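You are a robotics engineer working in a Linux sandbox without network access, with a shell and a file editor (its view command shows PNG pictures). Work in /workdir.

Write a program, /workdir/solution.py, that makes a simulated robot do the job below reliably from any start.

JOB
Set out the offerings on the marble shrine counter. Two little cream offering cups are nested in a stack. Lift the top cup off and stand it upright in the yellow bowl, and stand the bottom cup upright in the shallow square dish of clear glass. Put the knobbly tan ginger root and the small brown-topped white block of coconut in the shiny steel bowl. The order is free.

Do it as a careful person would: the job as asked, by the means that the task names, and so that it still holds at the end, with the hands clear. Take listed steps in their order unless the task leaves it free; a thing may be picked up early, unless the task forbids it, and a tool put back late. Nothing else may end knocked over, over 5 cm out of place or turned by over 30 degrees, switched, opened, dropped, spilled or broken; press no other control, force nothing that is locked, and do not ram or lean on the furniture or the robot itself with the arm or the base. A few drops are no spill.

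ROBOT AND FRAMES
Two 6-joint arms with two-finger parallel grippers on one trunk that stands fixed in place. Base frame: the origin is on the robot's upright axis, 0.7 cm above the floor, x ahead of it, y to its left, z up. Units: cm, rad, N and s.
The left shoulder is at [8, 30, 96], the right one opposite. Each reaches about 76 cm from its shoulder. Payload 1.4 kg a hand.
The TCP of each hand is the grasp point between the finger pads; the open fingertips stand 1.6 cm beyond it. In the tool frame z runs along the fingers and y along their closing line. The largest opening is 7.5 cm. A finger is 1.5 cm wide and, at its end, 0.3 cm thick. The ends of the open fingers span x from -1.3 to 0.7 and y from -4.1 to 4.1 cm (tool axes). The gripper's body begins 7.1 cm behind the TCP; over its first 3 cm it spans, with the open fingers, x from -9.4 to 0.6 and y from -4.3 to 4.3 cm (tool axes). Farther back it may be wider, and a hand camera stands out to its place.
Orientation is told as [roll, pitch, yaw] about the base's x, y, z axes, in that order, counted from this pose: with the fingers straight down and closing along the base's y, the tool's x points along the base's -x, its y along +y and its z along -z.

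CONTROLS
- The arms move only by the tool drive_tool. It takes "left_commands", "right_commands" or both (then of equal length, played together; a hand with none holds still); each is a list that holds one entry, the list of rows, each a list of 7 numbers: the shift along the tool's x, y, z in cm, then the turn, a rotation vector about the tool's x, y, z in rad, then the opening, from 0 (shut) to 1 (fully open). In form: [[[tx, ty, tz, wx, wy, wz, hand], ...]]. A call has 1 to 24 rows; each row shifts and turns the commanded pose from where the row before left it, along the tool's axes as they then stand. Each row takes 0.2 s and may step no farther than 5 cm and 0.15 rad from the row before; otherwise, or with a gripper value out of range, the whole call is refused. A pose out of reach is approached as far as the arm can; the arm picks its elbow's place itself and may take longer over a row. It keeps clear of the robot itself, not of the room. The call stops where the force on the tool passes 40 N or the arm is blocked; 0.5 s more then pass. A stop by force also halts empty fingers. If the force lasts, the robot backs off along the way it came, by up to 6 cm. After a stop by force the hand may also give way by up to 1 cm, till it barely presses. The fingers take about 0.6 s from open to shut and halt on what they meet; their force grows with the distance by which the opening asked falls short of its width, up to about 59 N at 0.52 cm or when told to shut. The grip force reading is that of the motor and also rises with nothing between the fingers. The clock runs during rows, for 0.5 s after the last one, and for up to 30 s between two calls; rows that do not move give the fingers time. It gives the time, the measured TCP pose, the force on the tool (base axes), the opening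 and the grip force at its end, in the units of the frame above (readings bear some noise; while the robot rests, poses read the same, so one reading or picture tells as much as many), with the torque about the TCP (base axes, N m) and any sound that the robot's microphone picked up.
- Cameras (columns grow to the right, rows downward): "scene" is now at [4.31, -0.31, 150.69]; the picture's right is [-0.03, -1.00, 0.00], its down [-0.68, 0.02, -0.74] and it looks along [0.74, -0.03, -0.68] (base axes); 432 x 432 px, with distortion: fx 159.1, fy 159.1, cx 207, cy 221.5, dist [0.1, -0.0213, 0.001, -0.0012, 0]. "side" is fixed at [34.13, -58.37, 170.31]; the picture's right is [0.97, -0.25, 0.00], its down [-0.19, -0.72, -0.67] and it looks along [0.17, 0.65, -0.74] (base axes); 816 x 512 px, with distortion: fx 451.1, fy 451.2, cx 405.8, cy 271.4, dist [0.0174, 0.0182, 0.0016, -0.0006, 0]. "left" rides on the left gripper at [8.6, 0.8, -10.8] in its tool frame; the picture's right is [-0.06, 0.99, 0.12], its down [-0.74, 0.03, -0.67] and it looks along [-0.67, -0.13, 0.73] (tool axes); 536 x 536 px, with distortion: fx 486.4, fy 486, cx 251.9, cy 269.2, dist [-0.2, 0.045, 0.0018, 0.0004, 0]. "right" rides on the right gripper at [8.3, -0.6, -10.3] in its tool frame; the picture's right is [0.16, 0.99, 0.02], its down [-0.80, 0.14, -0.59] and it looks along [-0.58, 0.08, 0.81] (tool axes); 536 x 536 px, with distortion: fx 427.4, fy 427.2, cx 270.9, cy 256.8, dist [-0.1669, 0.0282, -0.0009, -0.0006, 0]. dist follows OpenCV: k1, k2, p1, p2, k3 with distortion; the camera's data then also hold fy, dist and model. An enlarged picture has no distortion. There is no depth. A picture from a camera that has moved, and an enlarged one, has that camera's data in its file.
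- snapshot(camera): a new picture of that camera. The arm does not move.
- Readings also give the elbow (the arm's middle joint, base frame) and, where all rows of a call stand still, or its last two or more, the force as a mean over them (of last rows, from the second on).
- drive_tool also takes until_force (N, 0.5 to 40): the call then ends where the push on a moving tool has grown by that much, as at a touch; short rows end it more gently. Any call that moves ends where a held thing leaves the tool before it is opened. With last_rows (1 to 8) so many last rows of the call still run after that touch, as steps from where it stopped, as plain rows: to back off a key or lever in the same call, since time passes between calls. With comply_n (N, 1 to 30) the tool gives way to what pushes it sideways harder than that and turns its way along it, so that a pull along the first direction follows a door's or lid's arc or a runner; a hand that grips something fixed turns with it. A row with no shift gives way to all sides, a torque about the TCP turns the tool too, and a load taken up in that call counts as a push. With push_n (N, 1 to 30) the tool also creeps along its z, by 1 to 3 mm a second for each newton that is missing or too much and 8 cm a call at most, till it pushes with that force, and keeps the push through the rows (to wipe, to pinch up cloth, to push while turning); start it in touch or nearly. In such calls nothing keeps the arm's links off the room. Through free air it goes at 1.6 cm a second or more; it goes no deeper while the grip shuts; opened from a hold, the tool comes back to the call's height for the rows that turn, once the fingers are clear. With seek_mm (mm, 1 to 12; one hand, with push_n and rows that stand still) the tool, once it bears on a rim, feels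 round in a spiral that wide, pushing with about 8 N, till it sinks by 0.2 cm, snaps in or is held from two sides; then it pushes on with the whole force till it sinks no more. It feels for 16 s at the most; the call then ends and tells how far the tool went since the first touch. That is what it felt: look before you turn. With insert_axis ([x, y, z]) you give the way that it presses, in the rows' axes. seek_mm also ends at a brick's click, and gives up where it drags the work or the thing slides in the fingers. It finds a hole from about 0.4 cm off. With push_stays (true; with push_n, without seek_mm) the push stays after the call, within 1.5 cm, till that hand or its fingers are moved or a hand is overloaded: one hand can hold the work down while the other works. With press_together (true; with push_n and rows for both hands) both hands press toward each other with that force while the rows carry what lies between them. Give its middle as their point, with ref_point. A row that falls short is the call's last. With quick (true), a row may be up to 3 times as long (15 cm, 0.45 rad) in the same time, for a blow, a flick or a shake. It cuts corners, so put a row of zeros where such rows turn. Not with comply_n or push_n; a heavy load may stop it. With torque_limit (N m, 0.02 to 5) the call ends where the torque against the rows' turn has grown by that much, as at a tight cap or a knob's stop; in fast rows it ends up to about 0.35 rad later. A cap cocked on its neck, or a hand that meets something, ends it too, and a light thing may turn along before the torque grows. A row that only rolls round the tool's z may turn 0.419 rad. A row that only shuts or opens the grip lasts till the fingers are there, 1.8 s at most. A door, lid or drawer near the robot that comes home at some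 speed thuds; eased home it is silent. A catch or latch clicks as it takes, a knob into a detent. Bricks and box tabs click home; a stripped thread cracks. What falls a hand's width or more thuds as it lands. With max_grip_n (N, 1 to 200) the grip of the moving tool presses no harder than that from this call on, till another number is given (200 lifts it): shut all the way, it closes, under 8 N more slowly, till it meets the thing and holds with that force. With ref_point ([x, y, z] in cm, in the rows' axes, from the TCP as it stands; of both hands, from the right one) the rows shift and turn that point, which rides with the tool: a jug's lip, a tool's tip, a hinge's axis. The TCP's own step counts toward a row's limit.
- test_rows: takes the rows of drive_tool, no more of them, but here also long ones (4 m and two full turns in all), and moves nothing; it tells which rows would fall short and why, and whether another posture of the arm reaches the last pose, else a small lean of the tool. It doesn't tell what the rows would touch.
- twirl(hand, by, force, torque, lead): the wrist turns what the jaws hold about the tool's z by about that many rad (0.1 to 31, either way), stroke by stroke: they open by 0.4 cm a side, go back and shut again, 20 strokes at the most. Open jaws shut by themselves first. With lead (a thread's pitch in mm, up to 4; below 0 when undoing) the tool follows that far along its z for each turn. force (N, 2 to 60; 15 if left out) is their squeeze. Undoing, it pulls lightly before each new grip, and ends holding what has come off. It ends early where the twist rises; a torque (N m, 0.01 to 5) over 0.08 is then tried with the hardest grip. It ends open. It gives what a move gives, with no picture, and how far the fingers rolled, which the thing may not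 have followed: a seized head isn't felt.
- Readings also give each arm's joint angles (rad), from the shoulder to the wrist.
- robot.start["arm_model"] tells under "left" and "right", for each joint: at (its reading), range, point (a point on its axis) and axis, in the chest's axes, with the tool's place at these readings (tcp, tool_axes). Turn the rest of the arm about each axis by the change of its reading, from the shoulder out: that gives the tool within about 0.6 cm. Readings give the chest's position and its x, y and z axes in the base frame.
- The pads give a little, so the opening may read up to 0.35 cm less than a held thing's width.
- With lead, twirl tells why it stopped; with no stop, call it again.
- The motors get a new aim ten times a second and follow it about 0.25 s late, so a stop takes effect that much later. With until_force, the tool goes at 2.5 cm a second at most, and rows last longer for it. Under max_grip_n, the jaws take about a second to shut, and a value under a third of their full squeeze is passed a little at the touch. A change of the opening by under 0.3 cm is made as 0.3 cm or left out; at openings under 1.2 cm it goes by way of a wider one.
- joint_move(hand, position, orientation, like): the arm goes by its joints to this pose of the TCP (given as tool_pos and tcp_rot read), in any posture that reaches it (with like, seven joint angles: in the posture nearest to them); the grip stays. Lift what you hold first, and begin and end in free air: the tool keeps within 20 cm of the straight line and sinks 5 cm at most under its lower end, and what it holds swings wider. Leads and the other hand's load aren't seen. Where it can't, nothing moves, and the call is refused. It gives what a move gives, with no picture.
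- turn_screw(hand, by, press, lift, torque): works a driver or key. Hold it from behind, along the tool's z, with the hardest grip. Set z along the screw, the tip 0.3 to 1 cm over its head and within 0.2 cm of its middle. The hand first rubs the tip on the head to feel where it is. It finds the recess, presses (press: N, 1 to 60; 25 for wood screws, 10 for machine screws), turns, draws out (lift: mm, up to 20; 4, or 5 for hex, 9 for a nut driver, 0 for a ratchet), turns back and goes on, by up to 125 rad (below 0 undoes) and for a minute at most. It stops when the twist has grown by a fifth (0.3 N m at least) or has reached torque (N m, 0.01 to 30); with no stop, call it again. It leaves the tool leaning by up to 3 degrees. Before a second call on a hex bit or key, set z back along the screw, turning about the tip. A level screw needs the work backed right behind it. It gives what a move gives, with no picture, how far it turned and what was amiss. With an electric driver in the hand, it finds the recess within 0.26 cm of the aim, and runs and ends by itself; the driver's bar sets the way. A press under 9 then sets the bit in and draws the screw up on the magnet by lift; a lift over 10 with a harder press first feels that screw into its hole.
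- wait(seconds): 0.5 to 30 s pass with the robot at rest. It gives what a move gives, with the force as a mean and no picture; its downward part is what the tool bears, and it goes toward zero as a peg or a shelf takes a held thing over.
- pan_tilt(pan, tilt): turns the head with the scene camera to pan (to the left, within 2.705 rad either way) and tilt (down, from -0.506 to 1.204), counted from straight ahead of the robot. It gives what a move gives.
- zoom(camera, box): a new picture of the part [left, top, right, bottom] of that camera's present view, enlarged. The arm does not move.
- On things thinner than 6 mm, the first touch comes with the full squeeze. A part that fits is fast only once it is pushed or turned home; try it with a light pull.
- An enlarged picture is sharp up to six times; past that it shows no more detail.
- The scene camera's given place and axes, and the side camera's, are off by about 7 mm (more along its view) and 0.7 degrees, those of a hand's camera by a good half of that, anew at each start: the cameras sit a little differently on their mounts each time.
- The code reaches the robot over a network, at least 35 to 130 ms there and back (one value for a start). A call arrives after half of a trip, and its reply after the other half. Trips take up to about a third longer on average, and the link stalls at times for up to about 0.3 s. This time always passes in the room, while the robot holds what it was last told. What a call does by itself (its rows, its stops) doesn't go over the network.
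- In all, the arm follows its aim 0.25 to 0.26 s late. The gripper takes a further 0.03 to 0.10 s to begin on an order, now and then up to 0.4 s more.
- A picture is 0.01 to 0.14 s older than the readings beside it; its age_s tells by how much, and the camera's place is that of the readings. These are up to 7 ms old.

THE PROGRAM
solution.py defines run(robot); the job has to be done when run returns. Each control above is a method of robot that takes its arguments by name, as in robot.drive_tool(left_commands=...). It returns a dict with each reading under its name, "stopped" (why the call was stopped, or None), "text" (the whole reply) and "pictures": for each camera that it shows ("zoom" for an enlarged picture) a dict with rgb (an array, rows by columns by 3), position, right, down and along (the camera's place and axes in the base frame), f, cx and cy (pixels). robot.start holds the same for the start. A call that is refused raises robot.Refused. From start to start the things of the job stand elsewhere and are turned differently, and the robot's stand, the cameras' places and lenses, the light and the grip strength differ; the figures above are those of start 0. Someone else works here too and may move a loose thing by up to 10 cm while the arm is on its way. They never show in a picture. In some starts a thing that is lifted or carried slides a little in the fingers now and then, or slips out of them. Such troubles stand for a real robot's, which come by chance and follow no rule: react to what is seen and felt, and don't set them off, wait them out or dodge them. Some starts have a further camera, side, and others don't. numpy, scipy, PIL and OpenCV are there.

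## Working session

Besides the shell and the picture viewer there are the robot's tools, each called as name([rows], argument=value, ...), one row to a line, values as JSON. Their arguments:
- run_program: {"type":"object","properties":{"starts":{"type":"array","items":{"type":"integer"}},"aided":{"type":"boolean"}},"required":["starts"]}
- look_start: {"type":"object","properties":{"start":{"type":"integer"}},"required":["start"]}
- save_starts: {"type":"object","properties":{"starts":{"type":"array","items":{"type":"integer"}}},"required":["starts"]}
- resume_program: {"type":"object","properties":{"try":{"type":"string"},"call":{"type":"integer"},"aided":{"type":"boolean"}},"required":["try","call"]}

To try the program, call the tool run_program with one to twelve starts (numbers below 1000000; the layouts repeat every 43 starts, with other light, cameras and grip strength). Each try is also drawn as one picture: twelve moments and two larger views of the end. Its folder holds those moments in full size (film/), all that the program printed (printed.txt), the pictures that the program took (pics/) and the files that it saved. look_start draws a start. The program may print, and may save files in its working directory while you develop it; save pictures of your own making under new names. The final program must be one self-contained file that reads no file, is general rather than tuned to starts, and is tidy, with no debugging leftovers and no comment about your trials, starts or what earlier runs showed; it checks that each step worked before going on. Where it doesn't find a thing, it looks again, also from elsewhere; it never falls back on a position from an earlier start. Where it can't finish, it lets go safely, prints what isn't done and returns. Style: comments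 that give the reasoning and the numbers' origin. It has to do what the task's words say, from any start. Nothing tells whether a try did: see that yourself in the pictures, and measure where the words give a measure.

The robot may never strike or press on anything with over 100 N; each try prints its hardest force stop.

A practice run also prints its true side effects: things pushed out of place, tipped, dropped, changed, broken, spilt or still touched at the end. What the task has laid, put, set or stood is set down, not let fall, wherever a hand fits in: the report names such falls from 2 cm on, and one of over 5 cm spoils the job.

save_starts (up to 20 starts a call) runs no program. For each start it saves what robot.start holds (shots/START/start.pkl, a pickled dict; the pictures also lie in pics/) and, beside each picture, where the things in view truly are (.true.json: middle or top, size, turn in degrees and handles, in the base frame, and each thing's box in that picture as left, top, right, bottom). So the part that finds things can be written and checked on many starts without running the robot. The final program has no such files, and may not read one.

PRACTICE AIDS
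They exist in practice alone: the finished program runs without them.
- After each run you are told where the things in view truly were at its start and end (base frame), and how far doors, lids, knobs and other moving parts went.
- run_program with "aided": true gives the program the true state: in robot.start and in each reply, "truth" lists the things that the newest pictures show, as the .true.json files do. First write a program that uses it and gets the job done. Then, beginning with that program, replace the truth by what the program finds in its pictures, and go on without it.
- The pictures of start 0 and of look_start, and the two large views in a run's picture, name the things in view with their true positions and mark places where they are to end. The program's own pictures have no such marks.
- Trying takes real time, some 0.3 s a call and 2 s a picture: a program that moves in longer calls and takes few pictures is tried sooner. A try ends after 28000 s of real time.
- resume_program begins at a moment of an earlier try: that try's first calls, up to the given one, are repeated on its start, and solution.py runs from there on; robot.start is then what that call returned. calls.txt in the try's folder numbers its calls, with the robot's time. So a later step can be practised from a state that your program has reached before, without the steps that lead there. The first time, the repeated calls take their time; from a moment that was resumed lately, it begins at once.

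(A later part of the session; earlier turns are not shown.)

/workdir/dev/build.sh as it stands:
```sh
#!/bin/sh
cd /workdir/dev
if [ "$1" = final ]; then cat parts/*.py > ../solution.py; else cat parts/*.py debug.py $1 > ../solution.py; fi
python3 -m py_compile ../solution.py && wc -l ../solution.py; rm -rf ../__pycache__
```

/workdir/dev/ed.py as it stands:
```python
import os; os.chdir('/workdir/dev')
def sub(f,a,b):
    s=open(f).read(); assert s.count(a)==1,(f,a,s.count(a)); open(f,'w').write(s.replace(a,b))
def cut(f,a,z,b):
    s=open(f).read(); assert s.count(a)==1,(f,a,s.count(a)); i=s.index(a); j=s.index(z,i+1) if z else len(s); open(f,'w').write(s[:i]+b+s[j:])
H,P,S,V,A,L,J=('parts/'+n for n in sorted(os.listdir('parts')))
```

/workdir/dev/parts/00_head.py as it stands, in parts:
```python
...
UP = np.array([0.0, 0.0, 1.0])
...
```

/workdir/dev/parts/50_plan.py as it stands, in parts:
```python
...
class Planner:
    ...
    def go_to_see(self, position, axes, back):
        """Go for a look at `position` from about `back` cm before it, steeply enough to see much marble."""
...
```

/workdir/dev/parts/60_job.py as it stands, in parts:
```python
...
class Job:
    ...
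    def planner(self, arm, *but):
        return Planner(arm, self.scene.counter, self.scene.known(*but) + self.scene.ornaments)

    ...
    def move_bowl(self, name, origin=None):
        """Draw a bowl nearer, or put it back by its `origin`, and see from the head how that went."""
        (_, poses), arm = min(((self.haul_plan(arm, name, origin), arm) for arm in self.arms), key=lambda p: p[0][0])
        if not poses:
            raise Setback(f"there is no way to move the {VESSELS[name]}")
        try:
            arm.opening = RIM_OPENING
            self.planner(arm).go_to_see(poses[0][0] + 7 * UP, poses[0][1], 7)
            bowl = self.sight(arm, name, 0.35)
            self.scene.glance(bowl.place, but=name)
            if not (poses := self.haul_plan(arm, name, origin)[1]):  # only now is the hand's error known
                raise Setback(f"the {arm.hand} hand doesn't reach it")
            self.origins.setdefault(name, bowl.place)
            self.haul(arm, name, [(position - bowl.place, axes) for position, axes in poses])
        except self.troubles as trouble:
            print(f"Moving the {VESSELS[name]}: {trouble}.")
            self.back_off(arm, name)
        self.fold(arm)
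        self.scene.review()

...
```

```bash
cd /workdir/dev; cat parts/40_arm.py
```

```text
# ---------------------------------------------------------------------- arms

SIDES = {"left": 1.0, "right": -1.0}
# Link lengths (cm) and the forearm's crank (rad), as robot.start["arm_model"] gives them.
UPPER_ARM, FOREARM, CRANK, WRIST, TOOL_AHEAD, TOOL_ASIDE = 26.4, 25.22, 0.2402, 7.4, 16.66, 4.4
# Ranges of swivel, shoulder, elbow and the wrist's pitch, yaw and roll, a little inside those in which
# the robot follows a command. The elbow keeps a bend, for a nearly straight arm can't be steered lengthwise.
LOWEST = np.array([-2.4, -1.05, CRANK + 0.22, -1.44, -1.44, -1.95])
HIGHEST = np.array([2.4, 2.0, 2.92, 1.44, 1.44, 1.95])
# How far each joint's command has to lead it before friction lets it move (rad, on the low side).
FRICTION = np.array([0.002, 0.006, 0.004, 0.002, 0.002, 0.002])
FULL_OPENING = 7.5
CUP_WIDTH = 4.7  # across its rim
SQUEEZE = 30  # N, half of what the gripper can: firm, and harmless to china, root and dried nut
CORNER = np.array([0.6, 0.0, 1.6])  # of the fingertips: their lowest point when the hand tilts forward
# A finger's two outer edges as its camera sees them: x, distance from the pad's face, z (tool axes).
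FINGER_EDGES = ([(0.6, 0, 1.6), (-0.73, 0, 1.6), (-3.93, 0, -3.0)],
                [(0.6, 0.24, 1.6), (0.6, 0.52, 0), (0.6, 0.74, -1.2), (0.6, 2.16, -4.5)])


def orientation(yaw, tilt):
    """Tool axes with a level closing line, the fingers tilted from straight down toward `yaw`."""
    yaw, tilt = np.broadcast_arrays(yaw, tilt)
    z = np.sin(tilt)[..., None] * heading(yaw) - np.cos(tilt)[..., None] * UP
    y = heading(yaw + np.pi / 2)
    return np.stack([np.cross(y, z), y, z], -1)


def both_fingers(points, width):
    """Points of one finger, with y counted from its pad, on each of the two at this opening."""
    points = np.array(points, float) + (0, width / 2, 0)
    return points, points * (1, -1, 1)


def up_the_pads(axes):
    """The steepest way up that keeps a thing between the open fingers off both."""
    return UP - axes[2, 1] * axes[:, 1]


def opening_to_release(load, width):
    """A centimetre wider than the load; a cup that is held by its waist must get its rim through too."""
    return max(width, CUP_WIDTH if load.kind == "cup" else 0) + 1.0


def finger_mask(picture, width):
    """What the fingers cover in a picture that is given in the tool's frame."""
    back, side = FINGER_EDGES
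    blade, root = [*back, *side[:3]], [*back[1:], *side[2:], (0.6, 3, -6), (-9, 0, -6)]
    return np.any([hull_mask(picture, part) for points in (blade, root) for part in both_fingers(points, width)], 0)


class Arm:
    """One arm. Its poses and joint angles are the true ones, in the chart's frame, not those read."""

    def __init__(self, robot, hand):
        self.robot, self.hand = robot, hand
        self.base = np.array([6.0, 30 * SIDES[hand], 96.0])  # on the swivel's axis
        self.reply = robot.start
        self.gaze = bearing(np.array(robot.start["pictures"]["scene"]["along"]))  # the head faces the counter
        # The true tool differs from its reading as by errors of the wrist's joints and a shift.
        self.shift, self.wrist_error, self.located = np.zeros(3), np.zeros(6), False
        self.command = self.reading()
        self.aim = self.joints(*self.command)
        self.sense, self.trim = np.zeros(6), np.zeros(6)
        self.opening = FULL_OPENING
        self.held, self.held_width = None, 0.0  # a thing in the tool's frame, and the opening it gives
        self.lens = (np.array(robot.start["pictures"][hand]["position"]) - self.command[0]) @ self.command[1]
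        self.mount_errors = []

    def reading(self):
        """The tool's place and axes as the robot tells them."""
        axes = Rotation.from_euler("xyz", self.reply[self.hand + "_tcp_rot"]).as_matrix() * (-1, 1, -1)
        return np.array(self.reply[self.hand + "_tool_pos"], float), axes

    def measured(self):
        """The joint angles that the arm has got to."""
        position, axes = self.reading()
        return self.joints(position + self.shift, axes) + self.wrist_error

    def pose(self):
        return self.pose_at(self.measured())

    def correct(self, position, axes):
        """Take this as the tool's present pose."""
        joints = self.measured()
        turns = least_squares(lambda x: turn_vector(axes.T @ self.links(joints + np.r_[0, 0, 0, x])[1]), np.zeros(3))
        change = np.r_[0, 0, 0, turns.x]
        self.wrist_error, self.aim = self.wrist_error + change, self.aim + change
        self.shift = self.shift + position - self.pose()[0]
        self.located = True

    def width(self):
        return self.reply[self.hand + "_width"]

    def links(self, joints):
        """Places of shoulder, elbow, the forearm's crank, wrist and TCP, and the tool's axes, as they would be read."""
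        swivel, shoulder, elbow, pitch, yaw, roll = np.moveaxis(joints, -1, 0)[..., None]
        out, across = heading(swivel[..., 0]), heading(swivel[..., 0] + np.pi / 2)

        def along(angle):
            return np.sin(angle) * out + np.cos(angle) * UP

        droop = shoulder + elbow + pitch
        z = np.cos(yaw) * along(droop) + np.sin(yaw) * across
        under = along(droop + np.pi / 2)
        x = np.cos(roll) * under + np.sin(roll) * np.cross(z, under)
        steps = [self.base + 2 * out, UPPER_ARM * along(shoulder),
                 FOREARM * np.sin(CRANK) * along(shoulder + elbow - np.pi / 2),
                 FOREARM * np.cos(CRANK) * along(shoulder + elbow),
                 WRIST * along(droop) + TOOL_AHEAD * z + TOOL_ASIDE * x]
        return np.cumsum(steps, 0), np.stack([x, np.cross(z, x), z], -1)

    def pose_at(self, joints):
        places, axes = self.links(joints)
        return places[-1] + self.shift, axes

    def joints(self, position, axes):
        """Joint angles for true poses; out of reach, the elbow comes out straight."""
        x, z = axes[..., 0], axes[..., 2]
        wrist = position - self.shift - TOOL_AHEAD * z - TOOL_ASIDE * x - self.base
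        swivel = bearing(wrist)
        out, across = heading(swivel), heading(swivel + np.pi / 2)
        droop = np.arctan2((z * out).sum(-1), z[..., 2]) % (2 * np.pi)
        ahead = length(wrist * LEVEL) - 2 - WRIST * np.sin(droop)
        high = wrist[..., 2] - WRIST * np.cos(droop)
        cosine = (ahead ** 2 + high ** 2 - UPPER_ARM ** 2 - FOREARM ** 2) / (2 * UPPER_ARM * FOREARM)
        bend = np.arccos(cosine.clip(-1, 1))
        shoulder = np.arctan2(ahead, high) - np.arctan2(FOREARM * np.sin(bend), UPPER_ARM + FOREARM * np.cos(bend))
        under = np.cos(droop)[..., None] * out - np.sin(droop)[..., None] * UP
        roll = np.arctan2((x * np.cross(z, under)).sum(-1), (x * under).sum(-1))
        return np.stack([swivel, shoulder, bend + CRANK, droop - shoulder - bend - CRANK,
                         np.arcsin((z * across).sum(-1).clip(-1, 1)), roll], -1)

    def reaches(self, position, axes):
        joints = self.joints(position, axes)
        return ((joints > LOWEST) & (joints < HIGHEST)).all(-1)

    def nearest(self, position, axes):
        """Joints for a pose; if need be with the fingers tilted up, which reaches farther, or drawn back."""
        tilts, backs = combinations(np.arange(0, 41) * DEGREE, np.arange(0, 8.0, 0.5))
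        way = bearing(position - self.base)
        positions = position - backs[:, None] * heading(way)
        turned = turn(tilts[:, None] * heading(way - np.pi / 2)) @ axes
        best = np.argmin(tilts + 0.15 * backs + 9 * ~self.reaches(positions, turned))
        return self.joints(positions[best], turned[best]).clip(LOWEST, HIGHEST)

    def folded(self):
        """Joints with the hand before the chest, clear of the counter and below the head's view of it."""
        side = SIDES[self.hand]
        joints = self.joints(np.array([16, 9 * side, 103]) + self.shift, orientation(-65 * DEGREE * side, 60 * DEGREE))
        # The elbow points outward; it swings back if the counter lies to that side, which it would hide.
        joints[0] += 0.5 * side * max(side * self.gaze - 10 * DEGREE, 0)
        return joints + self.wrist_error

    def balls(self, joints, width):
        """Centres and radii of balls that stand for the hand and the arm at these joint angles.

        The sizes are those of the gripper's description, filled in from pictures of the hand.
        """
        share, z = combinations((0, 0.4, 1), (1.6, 1.0, 0.3, -0.5, -1.4, -2.4, -3.4, -4.4, -5.4))
        x = 0.6 - share * (1.33 + 0.7 * (1.6 - z))
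        thickness = np.interp(-z, (-1.6, 0, 1.2, 5.4), (0.24, 0.52, 0.74, 2.55))
        fingers = np.vstack(both_fingers(np.column_stack([x, thickness, z]), width))
        housing = np.column_stack(combinations((-0.4, -8.4), (-3.6, -1.2, 1.2, 3.6), (-6.3, -7.9)))
        camera = self.lens + (0.7, 0, -1.0)  # a 2 cm cube behind its lens, on a stalk
        stalk = np.linspace((0.5, 0, -12), camera, 5)[:-1]
        motor = np.linspace((-4.4, 0, -10), (-4.4, 0, -19), 3)
        groups = [(fingers, 0.0), (housing, 1.2), (camera[None], 1.45), (stalk, 0.9), (motor, 3.6)]
        (shoulder, elbow, crank, wrist, tcp), axes = self.links(joints)
        hand = np.vstack([points for points, _ in groups]) @ np.swapaxes(axes, -1, -2)
        arm = np.stack([*np.linspace(shoulder, elbow, 5)[1:], crank, *np.linspace(elbow, wrist, 5)[1:]], -2)
        radii = np.concatenate([np.full(len(points), radius) for points, radius in groups] + [np.full(9, 4.0)])
        return np.concatenate([hand + tcp[..., None, :], arm], -2) + self.shift, radii

    def mask(self, picture):
        """What the arm and its load cover in a picture from the head, with a margin for their doubt."""
        centres, radii = self.balls(self.aim, self.width())
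        corners = unit(np.column_stack(combinations(*[(-1.0, 0, 1)] * 3)))
        shells = centres[:, None] + (radii[:, None, None] + (0.6 if self.located else 1.2)) * corners
        # Each finger, the housing, the camera, the motor with the wrist, the upper arm and the forearm.
        parts = [shells[:27], shells[27:54], shells[54:70], shells[70:75], shells[[75, 76, 77, -1]],
                 shells[78:82], shells[81:]]
        mask = np.any([hull_mask(picture, part.reshape(-1, 3)) for part in parts], 0)
        return mask | self.load().mask(picture) if self.held else mask

    def load(self):
        return self.held.moved(*self.pose())

    def drive(self, steps):
        """Send one row for each of these joint aims, each led by the friction and the trim."""
        for start in range(0, len(steps), 24):
            rows, (position, before) = [], self.command
            for joints, sense in steps[start:start + 24]:
                led = joints - self.wrist_error + sense * FRICTION + self.trim
                places, axes = self.links(led.clip(LOWEST - 0.06, HIGHEST + 0.06))
                rows.append(np.r_[(places[-1] - position) @ before, turn_vector(before.T @ axes),
                                  self.opening / FULL_OPENING].tolist())
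                position, before = places[-1], axes
            self.reply = self.robot.drive_tool(**{self.hand + "_commands": [rows]}, max_grip_n=SQUEEZE)
            self.command, self.aim, self.sense = (position, before), joints, sense
            stopped = self.reply["stopped"] or "out of reach" in self.reply["text"]
            if stopped:  # the robot then takes the measured pose as the commanded one
                self.command, self.aim, self.trim = self.reading(), self.measured(), np.zeros(6)
            self.feel_load()
            if stopped:
                raise Setback(f"the {self.hand} arm was stopped")

    def feel_load(self):
        """Fingers that have closed by more than the pads can give have lost their load."""
        if self.held and self.width() < self.held_width - 1.0:
            self.held, self.opening = None, self.width()
            raise Setback(f"the load slipped out of the {self.hand} hand")

    def sense_toward(self, change):
        return np.where(np.abs(change) > 0.002, np.sign(change), self.sense)

    def follow(self, waypoints, pace=3.0):
        """Go through these joint angles in straight lines, at `pace` cm a row."""
        steps = []
        for start, end in zip([self.aim, *waypoints], waypoints):
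            positions, axes = self.pose_at(np.linspace(start, end, 9))
            travel = length(np.diff(positions, axis=0)).max()
            turning = length(turn_vector(axes[1:] @ axes[:-1].transpose(0, 2, 1))).max()
            count = int(np.ceil(8 * max(travel, 35 * turning) / pace))  # a row's limits are 5 cm and 0.15 rad
            self.sense = self.sense_toward(end - start)
            steps += [(joints, self.sense) for joints in np.linspace(start, end, count + 1)[1:]]
        self.drive(steps)

    def settle(self, joints, tolerance=0.12, rounds=6):
        """Go slowly to these joint angles. The soft joints sag, so the command is trimmed till they are there."""
        self.follow([joints], pace=1.0)
        for _ in range(rounds):
            if np.abs(self.pose_at(joints)[0] - self.pose()[0]).max() < tolerance:
                break
            error = (joints - self.measured()).clip(-0.03, 0.03)
            self.trim = (self.trim + 0.9 * error).clip(-0.04, 0.04)
            if abs(self.trim[1]) == 0.04:  # more than sag and friction ask of the shoulder: the hand is blocked
                self.trim = np.zeros(6)
                return self.drive([(joints, self.sense)])
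            self.drive([(joints, self.sense_toward(error))])

    def grip(self, opening):
        self.opening = float(np.clip(opening, 0, FULL_OPENING))
        self.drive([(self.aim, self.sense)] * 2)

    def take(self, thing, width):
        """Shut the fingers on a thing of about this width; False, with the fingers loose, if it isn't there."""
        self.grip(0)
        if abs(self.width() - width) > 1.2:  # more than its size and a knob can make it differ
            self.grip(self.width() + 1.3)  # no wider, for they may have slid over a cup's rim and be inside it
            return False
        held = thing.seen_from(*self.pose())
        self.held, self.held_width = held.moved(held.middle * (0, -1, 0)), self.width()  # the pads centre it
        return True

    def touch_down(self, position, axes, beyond):
        """Lower the load to this pose and up to `beyond` cm farther, till the hand stops following."""
        aims, heights = [self.aim], [self.pose()[0][2]]
        for rise in np.arange(0.6, -beyond - 0.01, -0.3):
            self.follow([self.nearest(position + rise * UP, axes)])
            aims.append(self.aim)
            heights.append(self.pose()[0][2])
            # The arm yields about 0.25 cm a newton, so two steps in touch press with some 2 N.
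            # Well above the pose it takes four, which is more than a tremor of the arm can make up for.
            since = len(aims) - (3 if heights[-1] < position[2] + 0.7 else 5)
            if rise < 0.1 and since >= 0 and heights[since] - heights[-1] < 0.25:
                return self.drive([(aims[since], self.sense)])

    def release(self, opening=None):
        """Let go by degrees, for pads that spring open can flick a light thing over."""
        width, opening = self.width(), opening or opening_to_release(self.held, self.width())
        self.held = None
        # The gripper takes no step under 0.3 cm.
        for step in (width - 0.2, width + 0.12, *np.arange(width + 0.45, opening - 0.5, 0.5), opening):
            self.grip(step)

    def pause(self, seconds):
        self.reply = self.robot.wait(seconds=seconds)
        self.feel_load()

    def photo(self):
        """A picture from the hand, in the tool's frame; the fingertips in it set the camera's place right."""
        position, axes = self.reading()
        picture = Picture.of(self.robot.snapshot(camera=self.hand)["pictures"][self.hand])
        picture = picture.moved(-position @ axes, axes.T)
        if not self.held and len(self.mount_errors) < 5:
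            lines = [pair for edge in FINGER_EDGES for line in both_fingers(edge, self.width())
                     for pair in zip(line, line[1:])]
            points = np.vstack([np.linspace(a, b, 12)[1:-1] for a, b in lines])
            tangents = np.repeat([b - a for a, b in lines], 10, 0)
            edges, error = Edges(picture, ~picture.valid), np.zeros(3)
            for soft, spread in ((8, 0.45), (2.5, 0.15), (0.8, 0.06)):
                error, score = climb(lambda errors: edges.support(points - errors[:, None], tangents,
                                                                  np.ones(len(points)), soft),
                                     error, [spread] * 3, 9, 300)
            if score > 0.6:
                self.mount_errors.append(error)
        if self.mount_errors:
            picture.position += np.median(self.mount_errors, 0)
            self.lens = picture.position
        return picture

    def look(self, chart):
        """Take a picture and find from it the load's pose and the hand's. Gives the picture's edges."""
        picture = self.photo()
        hidden = finger_mask(picture, self.width())
        if self.held:
            self.follow_load(Edges(picture.moved(*self.pose()), hidden))
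            hidden |= grow(self.held.mask(picture), 4)
        found = chart.locate(picture, hidden, *self.pose(), 0.45 if self.located else 1.0)
        if found:
            self.correct(*found)
        return Edges(picture.moved(*self.pose()), hidden)

    def follow_load(self, edges):
        """See how far the load has slid in the fingers; its weight takes it downward."""
        slid = edges.fit(self.load(), shift=(0.1, 0.1, 0.3), soft=7)
        if slid.score > 0.47:  # about half of its outline agrees
            self.held = slid.seen_from(*self.pose())
```

```bash
cd /workdir/dev; cat > /tmp/e.py <<'EOF'
from ed import *
sub(J,"self.planner(arm).go_to_see(poses[0][0] + 7 * UP, poses[0][1], 7)",
      "self.planner(arm).go_to_see(poses[0][0] + 4 * UP, poses[0][1], 15)  # near enough to point down")
EOF
PYTHONPATH=. python3 /tmp/e.py; cat x15.py; sed -n 262,276p parts/60_job.py; grep -n "haul\|HAUL" debug.py; sh build.sh x15.py
```

```text
def _run(robot):
    job=Job(robot);r=[job.scene.reach_to(job.scene.things[n].place) for n in BOWLS];n=BOWLS[int(np.argmax(r))]
    job.move_bowl(n)
    job.move('top cup' if n=='yellow' else 'ginger')
    if n in job.origins: job.move_bowl(n,job.origins[n])
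        grasp = self.planner(arm, name).transfer(thing, *spots)[1] or grasp._replace(position=thing.place + offset)
        arm.opening = grasp.opening
        self.planner(arm).go(arm.nearest(grasp.position + 3.2 * up_the_pads(grasp.axes), grasp.axes))
        thing = self.pinch(arm, name, grasp, grasp.position - thing.place)
        position, axes = arm.pose()
        scene.things[name] = lifted(thing)
        scene.missing.add(name)
        if thing.kind == "stack":
            scene.things["bottom cup"] = Thing("cup", thing.place, thing.axes, thing.scale)
            self.part_cups(arm)
        arm.follow([arm.nearest(position + rise * UP, axes) for rise in (2, 4.2)], pace=1.0)  # over a cup's rim
        arm.look(scene.chart)

    def pinch(self, arm, name, grasp, offset):
        """Shut the fingers on a thing at `offset` from its place; on the stack, till they sit right. Gives the thing."""
100:_hl=Job.haul
101:def _haul(s,arm,name,poses):
102:    _log('HAUL',arm.hand,name,'step',poses[-1][0]-poses[0][0],'offset',poses[0][0],'rolls',[round(np.arcsin(R[2,1])/DEGREE) for p,R in poses],_bowl(name))
103:    _G['haul']=name
105:    finally: _G['haul']=None
106:Job.haul=_haul
108:    if _G.get('haul') and _G['truth'] and s.opening<4.4:
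109:        s.robot.snapshot(camera=s.hand);s.robot.snapshot(camera='scene');_log('   haul',s.opening,s.width(),s.pose()[0],_bowl(_G['haul']),_cups()[:1])
1996 ../solution.py
```

run_program(starts=[42,85,128,171,194], aided=true)

```text
start 42: the program ran to its end; ended at 141 s after 116 calls; force stops 0; side effects: yellow dish was pushed out of place; picture: runs/076_start42/film.png
truly, at the start (base frame, cm): offering cup middle [57.0, 7.0, 98.0], turned -176.0 degrees; yellow dish middle [75.4, 1.0, 98.1], turned -87.0 degrees; offering cup middle [57.0, 7.0, 96.9], turned -176.0 degrees; glass ashtray middle [58.1, -22.0, 96.3], turned -134.0 degrees; fresh ginger root middle [61.1, 41.8, 96.2], turned 95.0 degrees; weighing bowl middle [59.7, 25.9, 97.8], turned 121.0 degrees; dried coconut piece middle [52.3, 40.4, 95.9], turned -170.0 degrees; pagoda ornament middle [72.9, -14.8, 110.1], turned -129.0 degrees; pagoda ornament middle [78.0, -45.3, 113.9], turned 174.0 degrees; pagoda ornament middle [71.5, 41.9, 107.2], turned 173.0 degrees; incense bowl middle [57.2, 64.6, 99.6], turned -178.0 degrees
truly, at the end (base frame, cm): offering cup middle [57.0, 7.0, 98.0], turned -176.0 degrees; yellow dish middle [68.9, 9.9, 98.1], turned -87.0 degrees; offering cup middle [57.0, 7.0, 96.9], turned -176.0 degrees; glass ashtray middle [58.1, -22.0, 96.3], turned -134.0 degrees; fresh ginger root middle [61.1, 41.8, 96.2], turned 95.0 degrees; weighing bowl middle [58.0, 30.6, 97.8], turned 116.0 degrees; dried coconut piece middle [52.3, 40.4, 95.9], turned -170.0 degrees
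Moving the top cup: the top cup is no longer where it was.
Moving the yellow bowl: the yellow bowl is no longer where it was.

start 85: the program ran to its end; ended at 184 s after 150 calls; force stops 0; side effects: none; picture: runs/076_start85/film.png
truly, at the start (base frame, cm): offering cup middle [57.0, 7.0, 98.0], turned -176.0 degrees; yellow dish middle [75.4, 1.0, 98.1], turned -87.0 degrees; offering cup middle [57.0, 7.0, 96.9], turned -176.0 degrees; glass ashtray middle [58.1, -22.0, 96.3], turned -134.0 degrees; fresh ginger root middle [61.1, 41.8, 96.2], turned 95.0 degrees; weighing bowl middle [59.7, 25.9, 97.8], turned 121.0 degrees; dried coconut piece middle [52.3, 40.4, 95.9], turned -170.0 degrees; pagoda ornament middle [72.9, -14.8, 110.1], turned -129.0 degrees; pagoda ornament middle [78.0, -45.3, 113.9], turned 174.0 degrees; pagoda ornament middle [71.5, 41.9, 107.2], turned 173.0 degrees
truly, at the end (base frame, cm): offering cup middle [54.3, 15.2, 96.9], turned -164.0 degrees; yellow dish middle [73.3, 0.6, 98.1], turned -88.0 degrees; offering cup middle [56.9, 7.1, 96.9], turned -175.0 degrees; glass ashtray middle [58.1, -22.0, 96.3], turned -134.0 degrees; fresh ginger root middle [61.1, 41.8, 96.2], turned 95.0 degrees; weighing bowl middle [59.7, 25.9, 97.8], turned 121.0 degrees; dried coconut piece middle [52.3, 40.4, 95.9], turned -170.0 degrees
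Moving the yellow bowl: the yellow bowl is no longer where it was.

start 128: the program ran to its end; ended at 156 s after 98 calls; force stops 0; side effects: none; picture: runs/076_start128/film.png
truly, at the start (base frame, cm): offering cup middle [57.0, 7.0, 98.0], turned -176.0 degrees; yellow dish middle [75.4, 1.0, 98.1], turned -87.0 degrees; offering cup middle [57.0, 7.0, 96.9], turned -176.0 degrees; glass ashtray middle [58.1, -22.0, 96.3], turned -134.0 degrees; fresh ginger root middle [61.1, 41.8, 96.2], turned 95.0 degrees; weighing bowl middle [59.7, 25.9, 97.8], turned 121.0 degrees; dried coconut piece middle [52.3, 40.4, 95.9], turned -170.0 degrees; pagoda ornament middle [72.9, -14.8, 110.1], turned -129.0 degrees; pagoda ornament middle [78.0, -45.3, 113.9], turned 174.0 degrees; pagoda ornament middle [71.5, 41.9, 107.2], turned 173.0 degrees; incense bowl middle [57.2, 64.6, 99.6], turned -178.0 degrees
truly, at the end (base frame, cm): offering cup middle [54.7, 15.7, 96.9], turned -155.0 degrees; yellow dish middle [76.2, 1.5, 98.1], turned -86.0 degrees; offering cup middle [57.0, 7.2, 96.9], turned -175.0 degrees; glass ashtray middle [58.1, -22.0, 96.3], turned -134.0 degrees; fresh ginger root middle [61.1, 41.8, 96.2], turned 95.0 degrees; weighing bowl middle [59.7, 25.9, 97.8], turned 121.0 degrees; dried coconut piece middle [52.3, 40.4, 95.9], turned -170.0 degrees
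Moving the yellow bowl: the yellow bowl is no longer where it was.
Moving the yellow bowl: the yellow bowl is no longer where it was.

start 171: the program ran to its end; ended at 179 s after 138 calls; force stops 0; side effects: none; picture: runs/076_start171/film.png
truly, at the start (base frame, cm): offering cup middle [57.0, 7.0, 98.0], turned -176.0 degrees; yellow dish middle [75.4, 1.0, 98.1], turned -87.0 degrees; offering cup middle [57.0, 7.0, 96.9], turned -176.0 degrees; glass ashtray middle [58.1, -22.0, 96.3], turned -134.0 degrees; fresh ginger root middle [61.1, 41.8, 96.2], turned 95.0 degrees; weighing bowl middle [59.7, 25.9, 97.8], turned 121.0 degrees; dried coconut piece middle [52.3, 40.4, 95.9], turned -170.0 degrees; pagoda ornament middle [72.9, -14.8, 110.1], turned -129.0 degrees; pagoda ornament middle [78.0, -45.3, 113.9], turned 174.0 degrees; pagoda ornament middle [71.5, 41.9, 107.2], turned 173.0 degrees; incense bowl middle [57.2, 64.6, 99.6], turned -178.0 degrees
truly, at the end (base frame, cm): offering cup middle [54.9, 14.9, 96.9], turned -162.0 degrees; yellow dish middle [77.5, -1.5, 98.1], turned -97.0 degrees; offering cup middle [57.0, 7.1, 96.9], turned -175.0 degrees; glass ashtray middle [58.1, -22.0, 96.3], turned -134.0 degrees; fresh ginger root middle [61.1, 41.8, 96.2], turned 95.0 degrees; weighing bowl middle [59.7, 25.9, 97.8], turned 121.0 degrees; dried coconut piece middle [52.3, 40.4, 95.9], turned -170.0 degrees
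Moving the yellow bowl: the yellow bowl is no longer where it was.
Moving the yellow bowl: the fingers missed its rim.

start 194: the program ran to its end; ended at 193 s after 156 calls; force stops 0; side effects: none; picture: runs/076_start194/film.png
truly, at the start (base frame, cm): offering cup middle [63.8, -3.9, 98.0], turned -179.0 degrees; yellow dish middle [69.3, -14.7, 98.1], turned 91.0 degrees; offering cup middle [63.8, -3.9, 96.9], turned -179.0 degrees; glass ashtray middle [64.4, -32.4, 96.4], turned -95.0 degrees; fresh ginger root middle [61.5, 19.3, 96.2], turned -170.0 degrees; weighing bowl middle [76.3, 12.2, 97.9], turned -111.0 degrees; dried coconut piece middle [63.5, 27.2, 95.9], turned 131.0 degrees; incense bowl middle [66.9, 52.0, 99.6], turned 171.0 degrees; pagoda ornament middle [77.7, 38.7, 108.1], turned -171.0 degrees; pagoda ornament middle [80.7, -28.7, 109.7], turned -175.0 degrees
truly, at the end (base frame, cm): offering cup middle [63.8, -3.9, 98.0], turned -179.0 degrees; yellow dish middle [69.3, -14.7, 98.1], turned 91.0 degrees; offering cup middle [63.8, -3.9, 96.9], turned -179.0 degrees; glass ashtray middle [64.4, -32.4, 96.4], turned -95.0 degrees; fresh ginger root middle [75.1, 13.1, 96.6], turned 117.0 degrees; weighing bowl middle [74.7, 12.1, 97.9], turned -117.0 degrees; dried coconut piece middle [63.5, 27.2, 95.9], turned 131.0 degrees
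```

```bash
cd /workdir/runs; for s in 42 85 128 171; do echo == $s; grep -v " part \|truth \|settle\|haul [123]\.\|transfer" 076_start$s/log.txt | cut -c1-150; done
```

```text
== 42
  9   10.5 survey z 95.4 49-85 |yel 74.6,3.2 1.67 |ste 58.7,28.0 1.46 |gla 58.1,-20.0 1.44 |gin 60.4,44.1 1.52 |coc 51.4,42.4 1.26 |top 56.4,9.0 1.49 
 11   40.5   look l reg [-1.26  1.96  0.51] [-1.48  2.11  0.29]
 11   40.5   confirm yellow 0.78 [ 0.08 -0.08 -0.13]
 12   40.5   glance |yel 74.7,3.1 0.78 |ste 58.7,28.0 1.46 |gla 58.1,-20.0 1.44 |gin 60.4,44.1 1.52 |coc 51.4,42.4 1.26 |top 56.4,9.0 1.49 0.5s
 12   40.5 HAUL left yellow step [-6.96  9.82 -0.08] offset [-5.13 -1.54  5.88] rolls [47, 29, 23] ([75.4, 1.0, 98.1], -87, 0)
 14   45.2   look l reg [-2.08  1.7   0.5 ] [-2.25  1.73 -0.17]
 14   45.2   confirm yellow 0.37 [ 0.14  0.04 -0.11]
 22   51.8   look l reg [-1.68  2.31  0.93] [-0.86  4.09  0.53]
 22   51.8   confirm yellow 0.47 [0.01 0.26 0.45]
 27   55.6   look l reg [-1.73  2.    0.31] [-1.94  3.57 -0.17]
 27   55.6   confirm yellow 0.71 [ 0.03 -0.15  0.02]
 32   59.1   look l reg [-1.22  2.04  0.28] [-1.67  1.55 -0.05]
 32   59.1   confirm yellow 0.69 [ 0.17  0.   -0.16]
 35   61.4   look l reg [-1.26  2.2   0.6 ] [-1.12  1.5   0.42]
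 35   61.4   confirm yellow 0.79 [ 0.01 -0.2   0.01]
 36   65.1 TRUTH moved yellow [75.5, 1.1, 98.1] [76.4, 1.3, 99.8]
 38   65.1    haul 0.00 0.54 [ 69.66   1.97 100.62] ([76.4, 1.3, 99.8], -87, 25) [(57.0, 7.0, 98.0, 0)]
 38   65.1   grip 0.00 -> 0.54 32.60
 39   70.7 TRUTH moved yellow [76.4, 1.3, 99.8] [70.7, 7.3, 98.3]
 39   70.7 TRUTH moved steel [59.7, 25.9, 97.8] [59.2, 27.6, 97.8]
 40   72.1 TRUTH moved yellow [70.7, 7.3, 98.3] [68.9, 9.3, 98.2]
 40   72.1 TRUTH moved steel [59.2, 27.6, 97.8] [58.3, 29.8, 97.8]
 42   72.1    haul 0.00 0.43 [ 62.86  11.08 101.76] ([68.9, 9.3, 98.2], -92, 1) [(57.0, 7.0, 98.0, 0)]
 45   73.2    haul 0.00 0.43 [ 62.95  11.12 101.61] ([69.0, 9.3, 98.2], -92, 1) [(57.0, 7.0, 98.0, 0)]
 48   74.1    haul 0.00 0.43 [ 62.94  11.27 101.6 ] ([69.0, 9.4, 98.2], -92, 1) [(57.0, 7.0, 98.0, 0)]
 51   75.0    haul 0.00 0.43 [ 62.92  11.27 101.58] ([69.0, 9.4, 98.2], -92, 1) [(57.0, 7.0, 98.0, 0)]
 54   76.0    haul 0.00 0.43 [ 63.    11.28 101.53] ([69.1, 9.5, 98.2], -92, 2) [(57.0, 7.0, 98.0, 0)]
 57   77.1    haul 0.23 0.43 [ 63.05  11.29 101.54] ([69.2, 9.5, 98.2], -92, 1) [(57.0, 7.0, 98.0, 0)]
 58   78.7 TRUTH moved yellow [69.2, 9.5, 98.2] [68.7, 9.7, 98.4]
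 60   78.7    haul 0.55 0.78 [ 62.84  11.48 100.95] ([68.7, 9.9, 98.4], -86, 6) [(57.0, 7.0, 98.0, 0)]
 63   79.8    haul 0.88 0.97 [ 62.84  11.49 100.93] ([68.7, 9.9, 98.3], -87, 4) [(57.0, 7.0, 98.0, 0)]
 83   90.2 TRUTH moved steel [58.2, 30.3, 97.8] [58.0, 30.6, 97.8]
 90   95.1 survey |yel 68.0,12.0 1.58 |ste 57.0,32.6 1.51 |gla 58.1,-20.0 1.44 |gin 60.4,44.1 1.33 |coc 51.3,42.4 1.30 |top 56.4,9.0 1.55 7.4s
 92  107.6   look l reg [-2.49  1.38  0.81] [-2.81  1.91 -0.14]
 92  107.6   confirm top cup 0.69 [-0.07  0.09  0.04]
 93  107.6   glance |yel 68.0,12.0 1.58 |ste 57.0,32.6 1.51 |gla 58.1,-20.0 1.44 |gin 60.4,44.1 1.33 |coc 51.3,42.4 1.30 |top 56.3,9.1 0.69 0.4s
 95  110.9   look l reg [-2.94  1.44  0.98] [-2.48  2.23 -0.31]
 95  110.9   confirm top cup 0.57 [ 0.07 -0.    0.08]
 98  113.3   look l reg [-3.23  2.26  1.3 ] [-2.04  1.67  0.25]
 98  113.3   confirm top cup 0.27 [-0.07  0.13  0.39]
 98  113.3 PRINT Moving the top cup: the top cup is no longer where it was.
106  119.9 survey |yel 68.0,12.0 1.64 |ste 57.0,32.6 1.51 |gla 58.1,-20.0 1.44 |gin 60.4,44.1 1.34 |coc 51.3,42.4 1.30 |top 56.4,9.0 1.54 7.2s
108  133.9   look l NOREG [-3.23  2.26  1.3 ] [-2.04  1.67  0.25]
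108  133.9   confirm yellow 0.01 [ 0.12 -0.41 -0.01]
108  133.9 PRINT Moving the yellow bowl: the yellow bowl is no longer where it was.
116  140.6 survey |yel 68.0,12.0 1.64 |ste 57.0,32.6 1.52 |gla 58.1,-20.0 1.44 |gin 60.4,44.1 1.33 |coc 51.3,42.4 1.30 |top 56.4,9.0 1.54 6.8s
116  140.6 end cpu 53.79 rss 481
== 85
  9   10.4 survey z 94.1 49-86 |yel 75.5,0.9 1.59 |ste 59.7,25.8 1.41 |gla 58.6,-22.1 1.41 |gin 61.4,41.7 1.49 |coc 52.4,40.1 1.28 |top 57.1,6.9 1.36 
 11   42.0   look l reg [-0.36  0.05 -1.25] [-2.34  2.22 -0.65]
 11   42.0   confirm yellow 0.77 [-0.03 -0.07 -0.1 ]
 12   42.0   glance |yel 75.5,0.8 0.77 |ste 59.7,25.8 1.41 |gla 58.6,-22.1 1.41 |gin 61.4,41.7 1.49 |coc 52.4,40.1 1.28 |top 57.1,6.9 1.36 0.6s
 12   42.0 HAUL left yellow step [-6.87  9.87 -0.07] offset [-5.18 -1.42  5.89] rolls [47, 29, 29] ([75.4, 1.0, 98.1], -87, 0)
 14   46.7   look l reg [-1.13 -0.24 -1.05] [-2.88  0.96 -0.52]
 14   46.7   confirm yellow 0.78 [ 0.36 -0.33 -0.14]
 22   53.6   look l NOREG [-1.13 -0.24 -0.92] [-2.88  0.96 -0.52]
 22   53.6   confirm yellow 0.13 [-0.39 -0.14 -0.04]
 22   53.6 PRINT Moving the yellow bowl: the yellow bowl is no longer where it was.
 23   55.7 TRUTH moved yellow [75.4, 1.0, 98.1] [76.1, 1.4, 98.1]
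 31   62.2 survey |yel 76.1,1.4 1.51 |ste 59.7,25.8 1.38 |gla 58.6,-22.2 1.40 |gin 61.4,41.6 1.53 |coc 52.4,40.1 1.30 |top 57.1,6.9 1.32 1.6s
 33   69.4   look l reg [-1.72 -0.64 -0.69] [-3.33  2.01 -0.04]
 33   69.4   confirm top cup 0.61 [ 0.04 -0.04 -0.06]
 34   69.4   glance |yel 76.1,1.4 1.51 |ste 59.7,25.8 1.38 |gla 58.6,-22.2 1.40 |gin 61.4,41.6 1.53 |coc 52.4,40.1 1.30 |top 57.2,6.9 0.61 0.6s
 36   72.6   look l reg [-1.73 -0.76 -0.78] [-3.22  2.04 -0.02]
 36   72.6   confirm top cup 0.63 [ 0.   -0.01 -0.06]
 40   76.2   look l reg [-1.6  -0.72 -0.75] [-3.06  2.03 -0.05]
 40   76.2   confirm top cup 0.62 [-0.07  0.02 -0.02]
 41   79.0   grip 0.00 -> 4.58 26.90
 42   79.0   DEPTH 0.97 lift 0.08 score 0.61 True
 61   99.8   look l reg [-1.11 -0.5  -1.01] [-2.93  2.25 -0.34] held [1.24 0.08 2.13] lean 1 0.71
 61   99.8   landing 0.17 yaw -14 tilt 42 fall 0.00 total -0.01 0.0s
 63  102.4   look l reg [-1.56 -0.73 -0.74] [-3.17  1.89 -0.05] held [ 1.25 -0.01  2.16] lean 0 0.71
 63  102.4   landing 0.17 yaw -14 tilt 42 fall 0.00 total -0.01 0.0s
 73  110.4   touch [ 0.46  0.   -0.09] [(54.6, 15.2, 96.9, 0), (56.9, 7.1, 96.9, 0)]
 85  121.2 survey |yel 76.1,1.4 1.58 |ste 59.7,25.8 1.38 |gla 58.6,-22.1 1.40 |gin 61.4,41.6 1.52 |coc 52.4,40.1 1.30 |top 54.5,15.2 1.28 |bot 57.1,7.
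 87  142.0   look r reg [ 0.22 -1.34 -0.81] [-0.07  1.42  3.08]
 87  142.0   confirm yellow 0.79 [ 0.15 -0.09 -0.05]
 88  142.0   glance |yel 76.3,1.3 0.79 |ste 59.7,25.8 1.38 |gla 58.6,-22.1 1.40 |gin 61.4,41.6 1.52 |coc 52.4,40.1 1.30 |top 54.5,15.2 1.28 |bot 57.1,
 88  142.0 HAUL right yellow step [-3.08 -0.59 -0.05] offset [-4.62  2.72  5.88] rolls [-47, -41, -35] ([76.1, 1.4, 98.1], -89, 0)
 90  146.9   look r reg [ 0.26 -1.63 -0.92] [0.29 1.43 2.64]
 90  146.9   confirm yellow 0.84 [-0.    0.07  0.07]
 93  149.4   look r NOREG [ 0.26 -1.63 -0.98] [0.29 1.43 2.64]
 93  149.4   confirm yellow 0.85 [-0.01 -0.48  0.  ]
 96  151.4   look r NOREG [ 0.26 -1.63 -0.98] [0.29 1.43 2.64]
 96  151.4   confirm yellow 0.88 [ 0.   -0.05 -0.08]
 97  155.0 TRUTH moved yellow [76.1, 1.4, 98.1] [76.5, 1.4, 99.7]
 99  155.0    haul 0.00 0.35 [71.6   3.47 98.95] ([76.5, 1.4, 99.7], -88, 25) [(54.3, 15.2, 96.9, 0)]
 99  155.0   grip 0.00 -> 0.35 32.50
100  158.6 TRUTH moved yellow [76.5, 1.4, 99.7] [73.6, 0.9, 98.8]
102  158.6    haul 0.00 0.34 [68.84  2.86 99.35] ([73.6, 0.9, 98.8], -88, 13) [(54.3, 15.2, 96.9, 0)]
105  159.8    haul 0.00 0.34 [68.86  2.87 99.29] ([73.6, 0.9, 98.9], -88, 14) [(54.3, 15.2, 96.9, 0)]
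108  160.8    haul 0.00 0.34 [68.62  3.04 99.3 ] ([73.5, 0.9, 98.9], -87, 14) [(54.3, 15.2, 96.9, 0)]
111  162.1    haul 0.00 0.34 [68.52  2.94 99.41] ([73.3, 0.8, 98.8], -88, 14) [(54.3, 15.2, 96.9, 0)]
114  163.1    haul 0.00 0.34 [68.59  2.76 99.4 ] ([73.3, 0.7, 98.8], -88, 14) [(54.3, 15.2, 96.9, 0)]
117  164.3    haul 0.14 0.34 [68.54  2.83 99.39] ([73.3, 0.7, 98.8], -88, 14) [(54.3, 15.2, 96.9, 0)]
120  166.0    haul 0.46 0.47 [68.51  2.84 99.8 ] ([73.3, 0.6, 98.8], -89, 10) [(54.3, 15.2, 96.9, 0)]
121  167.2 TRUTH moved yellow [73.3, 0.6, 98.8] [73.2, 0.6, 98.4]
123  167.2    haul 0.79 0.74 [68.55  2.87 99.85] ([73.2, 0.6, 98.4], -88, 5) [(54.3, 15.2, 96.9, 0)]
150  183.5 survey |yel 73.3,0.5 1.62 |ste 59.7,25.8 1.37 |gla 58.6,-22.2 1.39 |gin 61.4,41.6 1.52 |coc 52.4,40.1 1.29 |top 54.5,15.2 1.30 |bot 57.1,7.
150  183.5 end cpu 54.44 rss 488
== 128
  9   10.6 survey z 95.5 50-86 |yel 76.1,1.2 1.65 |ste 60.3,26.0 1.37 |gla 59.0,-21.7 1.43 |gin 62.2,42.0 1.48 |coc 53.0,40.3 1.27 |top 57.6,7.1 1.43 
 11   43.3   look l reg [-0.26  0.19  0.82] [-2.03  3.11  0.65]
 11   43.3   confirm yellow 0.78 [-0.07  0.21  0.03]
 12   43.3   glance |yel 76.1,1.4 0.78 |ste 60.3,26.0 1.37 |gla 59.0,-21.7 1.43 |gin 62.2,42.0 1.48 |coc 53.0,40.3 1.27 |top 57.6,7.1 1.43 0.5s
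 12   43.3 HAUL left yellow step [-6.86  9.87 -0.08] offset [-4.91 -2.17  5.89] rolls [47, 29, 23] ([75.4, 1.0, 98.1], -87, 0)
 14   47.8   look l reg [-0.19  0.65  0.59] [-2.04 -0.64  0.84]
 14   47.8   confirm yellow 0.69 [ 0.33  0.03 -0.12]
 16   49.7   look l NOREG [-0.19  0.65  0.71] [-2.04 -0.64  0.84]
 16   49.7   confirm yellow 0.24 [-0.36 -0.05  0.29]
 16   49.7 PRINT Moving the yellow bowl: the yellow bowl is no longer where it was.
 17   51.9 TRUTH moved yellow [75.4, 1.0, 98.1] [75.7, 1.3, 98.1]
 25   58.5 survey |yel 76.4,1.5 1.66 |ste 60.3,26.0 1.37 |gla 59.0,-21.7 1.46 |gin 62.1,42.0 1.56 |coc 53.0,40.3 1.29 |top 57.6,7.1 1.41 1.7s
 27   66.0   look l reg [-1.35 -0.85  0.75] [-3.27  2.94  0.9 ]
 27   66.0   confirm top cup 0.63 [-0.01  0.02  0.02]
 28   66.0   glance |yel 76.4,1.5 1.66 |ste 60.3,26.0 1.37 |gla 59.0,-21.7 1.46 |gin 62.1,42.0 1.56 |coc 53.0,40.3 1.29 |top 57.6,7.1 0.63 0.5s
 30   69.4   look l reg [-1.36 -0.88  0.65] [-3.2   2.99  0.88]
 30   69.4   confirm top cup 0.66 [ 0.03 -0.04 -0.02]
 35   73.5   look l reg [-1.28 -0.87  0.65] [-3.14  2.97  0.84]
 35   73.5   confirm top cup 0.58 [-0.01  0.02 -0.01]
 36   75.8   grip 0.00 -> 4.58 27.00
 37   75.8   DEPTH 0.89 lift 0.07 score 0.65 True
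 54   96.3   look l reg [-0.86 -0.62  0.48] [-2.92  3.1   0.71] held [ 1.19 -0.07  2.3 ] lean 1 0.68
 54   96.3   landing 0.44 yaw -11 tilt 42 fall 0.00 total -0.01 0.0s
 56   98.5   look l reg [-1.33 -1.01  0.66] [-3.39  3.1   0.8 ] held [ 1.19 -0.07  2.3 ] lean 0 0.68
 56   98.5   landing 0.44 yaw -11 tilt 42 fall 0.00 total -0.01 0.0s
 64  105.1   touch [ 0.13 -0.15  0.34] [(54.8, 15.8, 97.0, 5), (57.0, 7.2, 96.9, 0)]
 76  115.9 survey |yel 76.4,1.5 1.67 |ste 60.3,26.0 1.34 |gla 59.0,-21.7 1.46 |gin 62.2,42.0 1.54 |coc 53.0,40.3 1.29 |top 55.4,15.8 1.30 |bot 57.7,7.
 78  135.4   look l reg [-0.2   0.1   0.46] [-2.5   3.12  0.32]
 78  135.4   confirm yellow 0.79 [-0.02  0.06 -0.05]
 79  135.4   glance |yel 76.4,1.6 0.79 |ste 60.3,26.0 1.34 |gla 59.0,-21.7 1.46 |gin 62.2,42.0 1.54 |coc 53.0,40.3 1.29 |top 55.4,15.8 1.30 |bot 57.7,
 79  135.4 HAUL left yellow step [-1.71  0.49 -0.02] offset [-4.53 -2.91  5.85] rolls [41, 35, 35] ([75.7, 1.3, 98.1], -88, 0)
 81  139.8   look l reg [-1.25 -0.44  0.32] [-2.97  2.9   0.51]
 81  139.8   confirm yellow 0.72 [-0.08  0.09 -0.01]
 89  146.9   look l NOREG [-1.25 -0.44  0.33] [-2.97  2.9   0.51]
 89  146.9   confirm yellow 0.09 [-0.58 -0.14  0.1 ]
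 89  146.9 PRINT Moving the yellow bowl: the yellow bowl is no longer where it was.
 90  148.8 TRUTH moved yellow [75.7, 1.3, 98.1] [76.2, 1.5, 98.1]
 98  155.5 survey |yel 76.8,1.8 1.60 |ste 60.3,26.0 1.33 |gla 59.0,-21.7 1.45 |gin 62.2,42.0 1.55 |coc 53.0,40.3 1.28 |top 55.4,15.8 1.30 |bot 57.7,7.
 98  155.5 end cpu 54.06 rss 485
== 171
  9   10.6 survey z 94.4 49-86 |yel 75.2,0.6 1.60 |ste 59.9,25.8 1.37 |gla 58.1,-22.3 1.37 |gin 61.8,41.8 1.48 |coc 52.8,40.3 1.28 |top 57.1,6.9 1.41 
 11   43.4   look l reg [-0.2   0.27 -1.11] [-2.2   2.16 -0.63]
 11   43.4   confirm yellow 0.77 [ 0.08 -0.04 -0.11]
 12   43.4   glance |yel 75.3,0.6 0.77 |ste 59.9,25.8 1.37 |gla 58.1,-22.3 1.37 |gin 61.8,41.8 1.48 |coc 52.8,40.3 1.28 |top 57.1,6.9 1.41 0.5s
 12   43.4 HAUL left yellow step [-6.68 10.   -0.07] offset [-5.18 -1.41  5.89] rolls [47, 29, 29] ([75.4, 1.0, 98.1], -87, 0)
 14   47.9   look l reg [-1.37 -0.43 -1.24] [-3.2  -0.06 -1.06]
 14   47.9   confirm yellow 0.63 [ 0.2  -0.29 -0.44]
 17   50.8   look l NOREG [-1.37 -0.43 -0.8 ] [-3.2  -0.06 -1.06]
 17   50.8   confirm yellow 0.20 [-0.14 -0.03  0.11]
 17   50.8 PRINT Moving the yellow bowl: the yellow bowl is no longer where it was.
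 18   52.9 TRUTH moved yellow [75.4, 1.0, 98.1] [76.4, 1.6, 98.2]
 26   59.3 survey |yel 76.2,1.2 1.47 |ste 59.9,25.8 1.37 |gla 58.1,-22.3 1.41 |gin 61.9,41.8 1.52 |coc 52.8,40.3 1.29 |top 57.1,6.9 1.34 1.6s
 28   66.3   look l reg [-1.81 -0.48 -0.26] [-3.1   1.54  0.33]
 28   66.3   confirm top cup 0.60 [-0.01 -0.   -0.03]
 29   66.3   glance |yel 76.2,1.2 1.47 |ste 59.9,25.8 1.37 |gla 58.1,-22.3 1.41 |gin 61.9,41.8 1.52 |coc 52.8,40.3 1.29 |top 57.1,6.9 0.60 0.5s
 31   69.2   look l reg [-1.98 -0.55  0.12] [-3.62  1.58  0.56]
 31   69.2   confirm top cup 0.65 [ 0.   -0.02 -0.03]
 37   74.2   look l reg [-1.85 -0.59 -0.41] [-2.97  1.48  0.45]
 37   74.2   confirm top cup 0.58 [ 0.    0.01 -0.02]
 42   77.9   look l reg [-1.79 -0.5  -0.36] [-3.07  1.53  0.24]
 42   77.9   confirm top cup 0.61 [-0.02  0.   -0.02]
 43   80.5   grip 0.00 -> 4.60 26.70
 44   80.5   DEPTH 1.03 lift 0.11 score 0.62 True
 59  100.0   look l reg [-1.   -0.2  -0.74] [-2.52  1.88 -0.1 ] held [ 0.99 -0.05  2.23] lean 0 0.63
 59  100.0   landing 0.20 yaw -14 tilt 42 fall 0.00 total -0.00 0.0s
 61  102.3   look l reg [-1.62 -0.53 -0.36] [-2.94  1.31  0.42] held [ 0.98 -0.06  2.28] lean 0 0.75
 61  102.3   landing 0.20 yaw -14 tilt 42 fall 0.00 total -0.00 0.0s
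 70  109.2   touch [ 0.42 -0.27 -0.05] [(54.8, 14.8, 96.9, 1), (57.0, 7.1, 96.9, 0)]
 82  119.8 survey |yel 76.2,1.3 1.58 |ste 59.9,25.7 1.36 |gla 58.1,-22.3 1.41 |gin 61.9,41.8 1.50 |coc 52.8,40.3 1.29 |top 55.1,14.8 1.34 |bot 57.1,7.
 84  140.7   look r reg [-0.19 -1.14 -0.66] [-0.11  0.76  3.59]
 84  140.7   confirm yellow 0.72 [ 0.22 -0.01 -0.1 ]
 85  140.7   glance |yel 76.4,1.2 0.72 |ste 59.9,25.7 1.36 |gla 58.1,-22.3 1.41 |gin 61.9,41.8 1.50 |coc 52.8,40.3 1.29 |top 55.1,14.8 1.34 |bot 57.1,
 85  140.7 HAUL right yellow step [-3.46 -0.7  -0.11] offset [-4.14  3.32  5.94] rolls [-59, -41, -35] ([76.4, 1.6, 98.1], -90, 0)
 87  146.6   look r reg [-0.16 -1.75 -0.59] [0.36 0.46 2.37]
 87  146.6   confirm yellow 0.74 [-0.16 -0.44  0.15]
 92  150.9   look r NOREG [-0.16 -1.75 -0.74] [0.36 0.46 2.37]
 92  150.9   confirm yellow 0.79 [ 0.08 -0.34 -0.02]
 97  154.4   look r NOREG [-0.16 -1.75 -0.72] [0.36 0.46 2.37]
 97  154.4   confirm yellow 0.76 [ 0.05 -0.02  0.17]
 98  157.9 TRUTH moved yellow [76.4, 1.6, 98.1] [77.4, 0.4, 101.6]
100  157.9    haul 0.00 0.19 [ 72.18   3.58 100.42] ([77.4, 0.4, 101.6], -99, 36) [(54.9, 14.9, 96.9, 0)]
100  157.9   grip 0.00 -> 0.19 32.60
103  159.0    haul 0.00 0.19 [ 72.18   3.58 100.42] ([77.4, 0.4, 101.6], -99, 36) [(54.9, 14.9, 96.9, 0)]
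104  160.2 TRUTH moved yellow [77.4, 0.4, 101.6] [77.5, -1.5, 98.1]
106  160.2    haul 0.31 0.39 [ 72.21   3.6  100.49] ([77.5, -1.5, 98.1], -97, 0) [(54.9, 14.9, 96.9, 0)]
109  161.3    haul 0.64 0.56 [ 72.26   3.59 100.77] ([77.5, -1.5, 98.1], -97, 0) [(54.9, 14.9, 96.9, 0)]
129  171.1 PRINT Moving the yellow bowl: the fingers missed its rim.
138  179.1 survey |yel 77.1,-1.9 1.58 |ste 59.9,25.7 1.37 |gla 58.1,-22.3 1.40 |gin 61.9,41.7 1.50 |coc 52.8,40.3 1.29 |top 55.1,14.8 1.34 |bot 57.1,7
138  179.1 end cpu 56.22 rss 497
```

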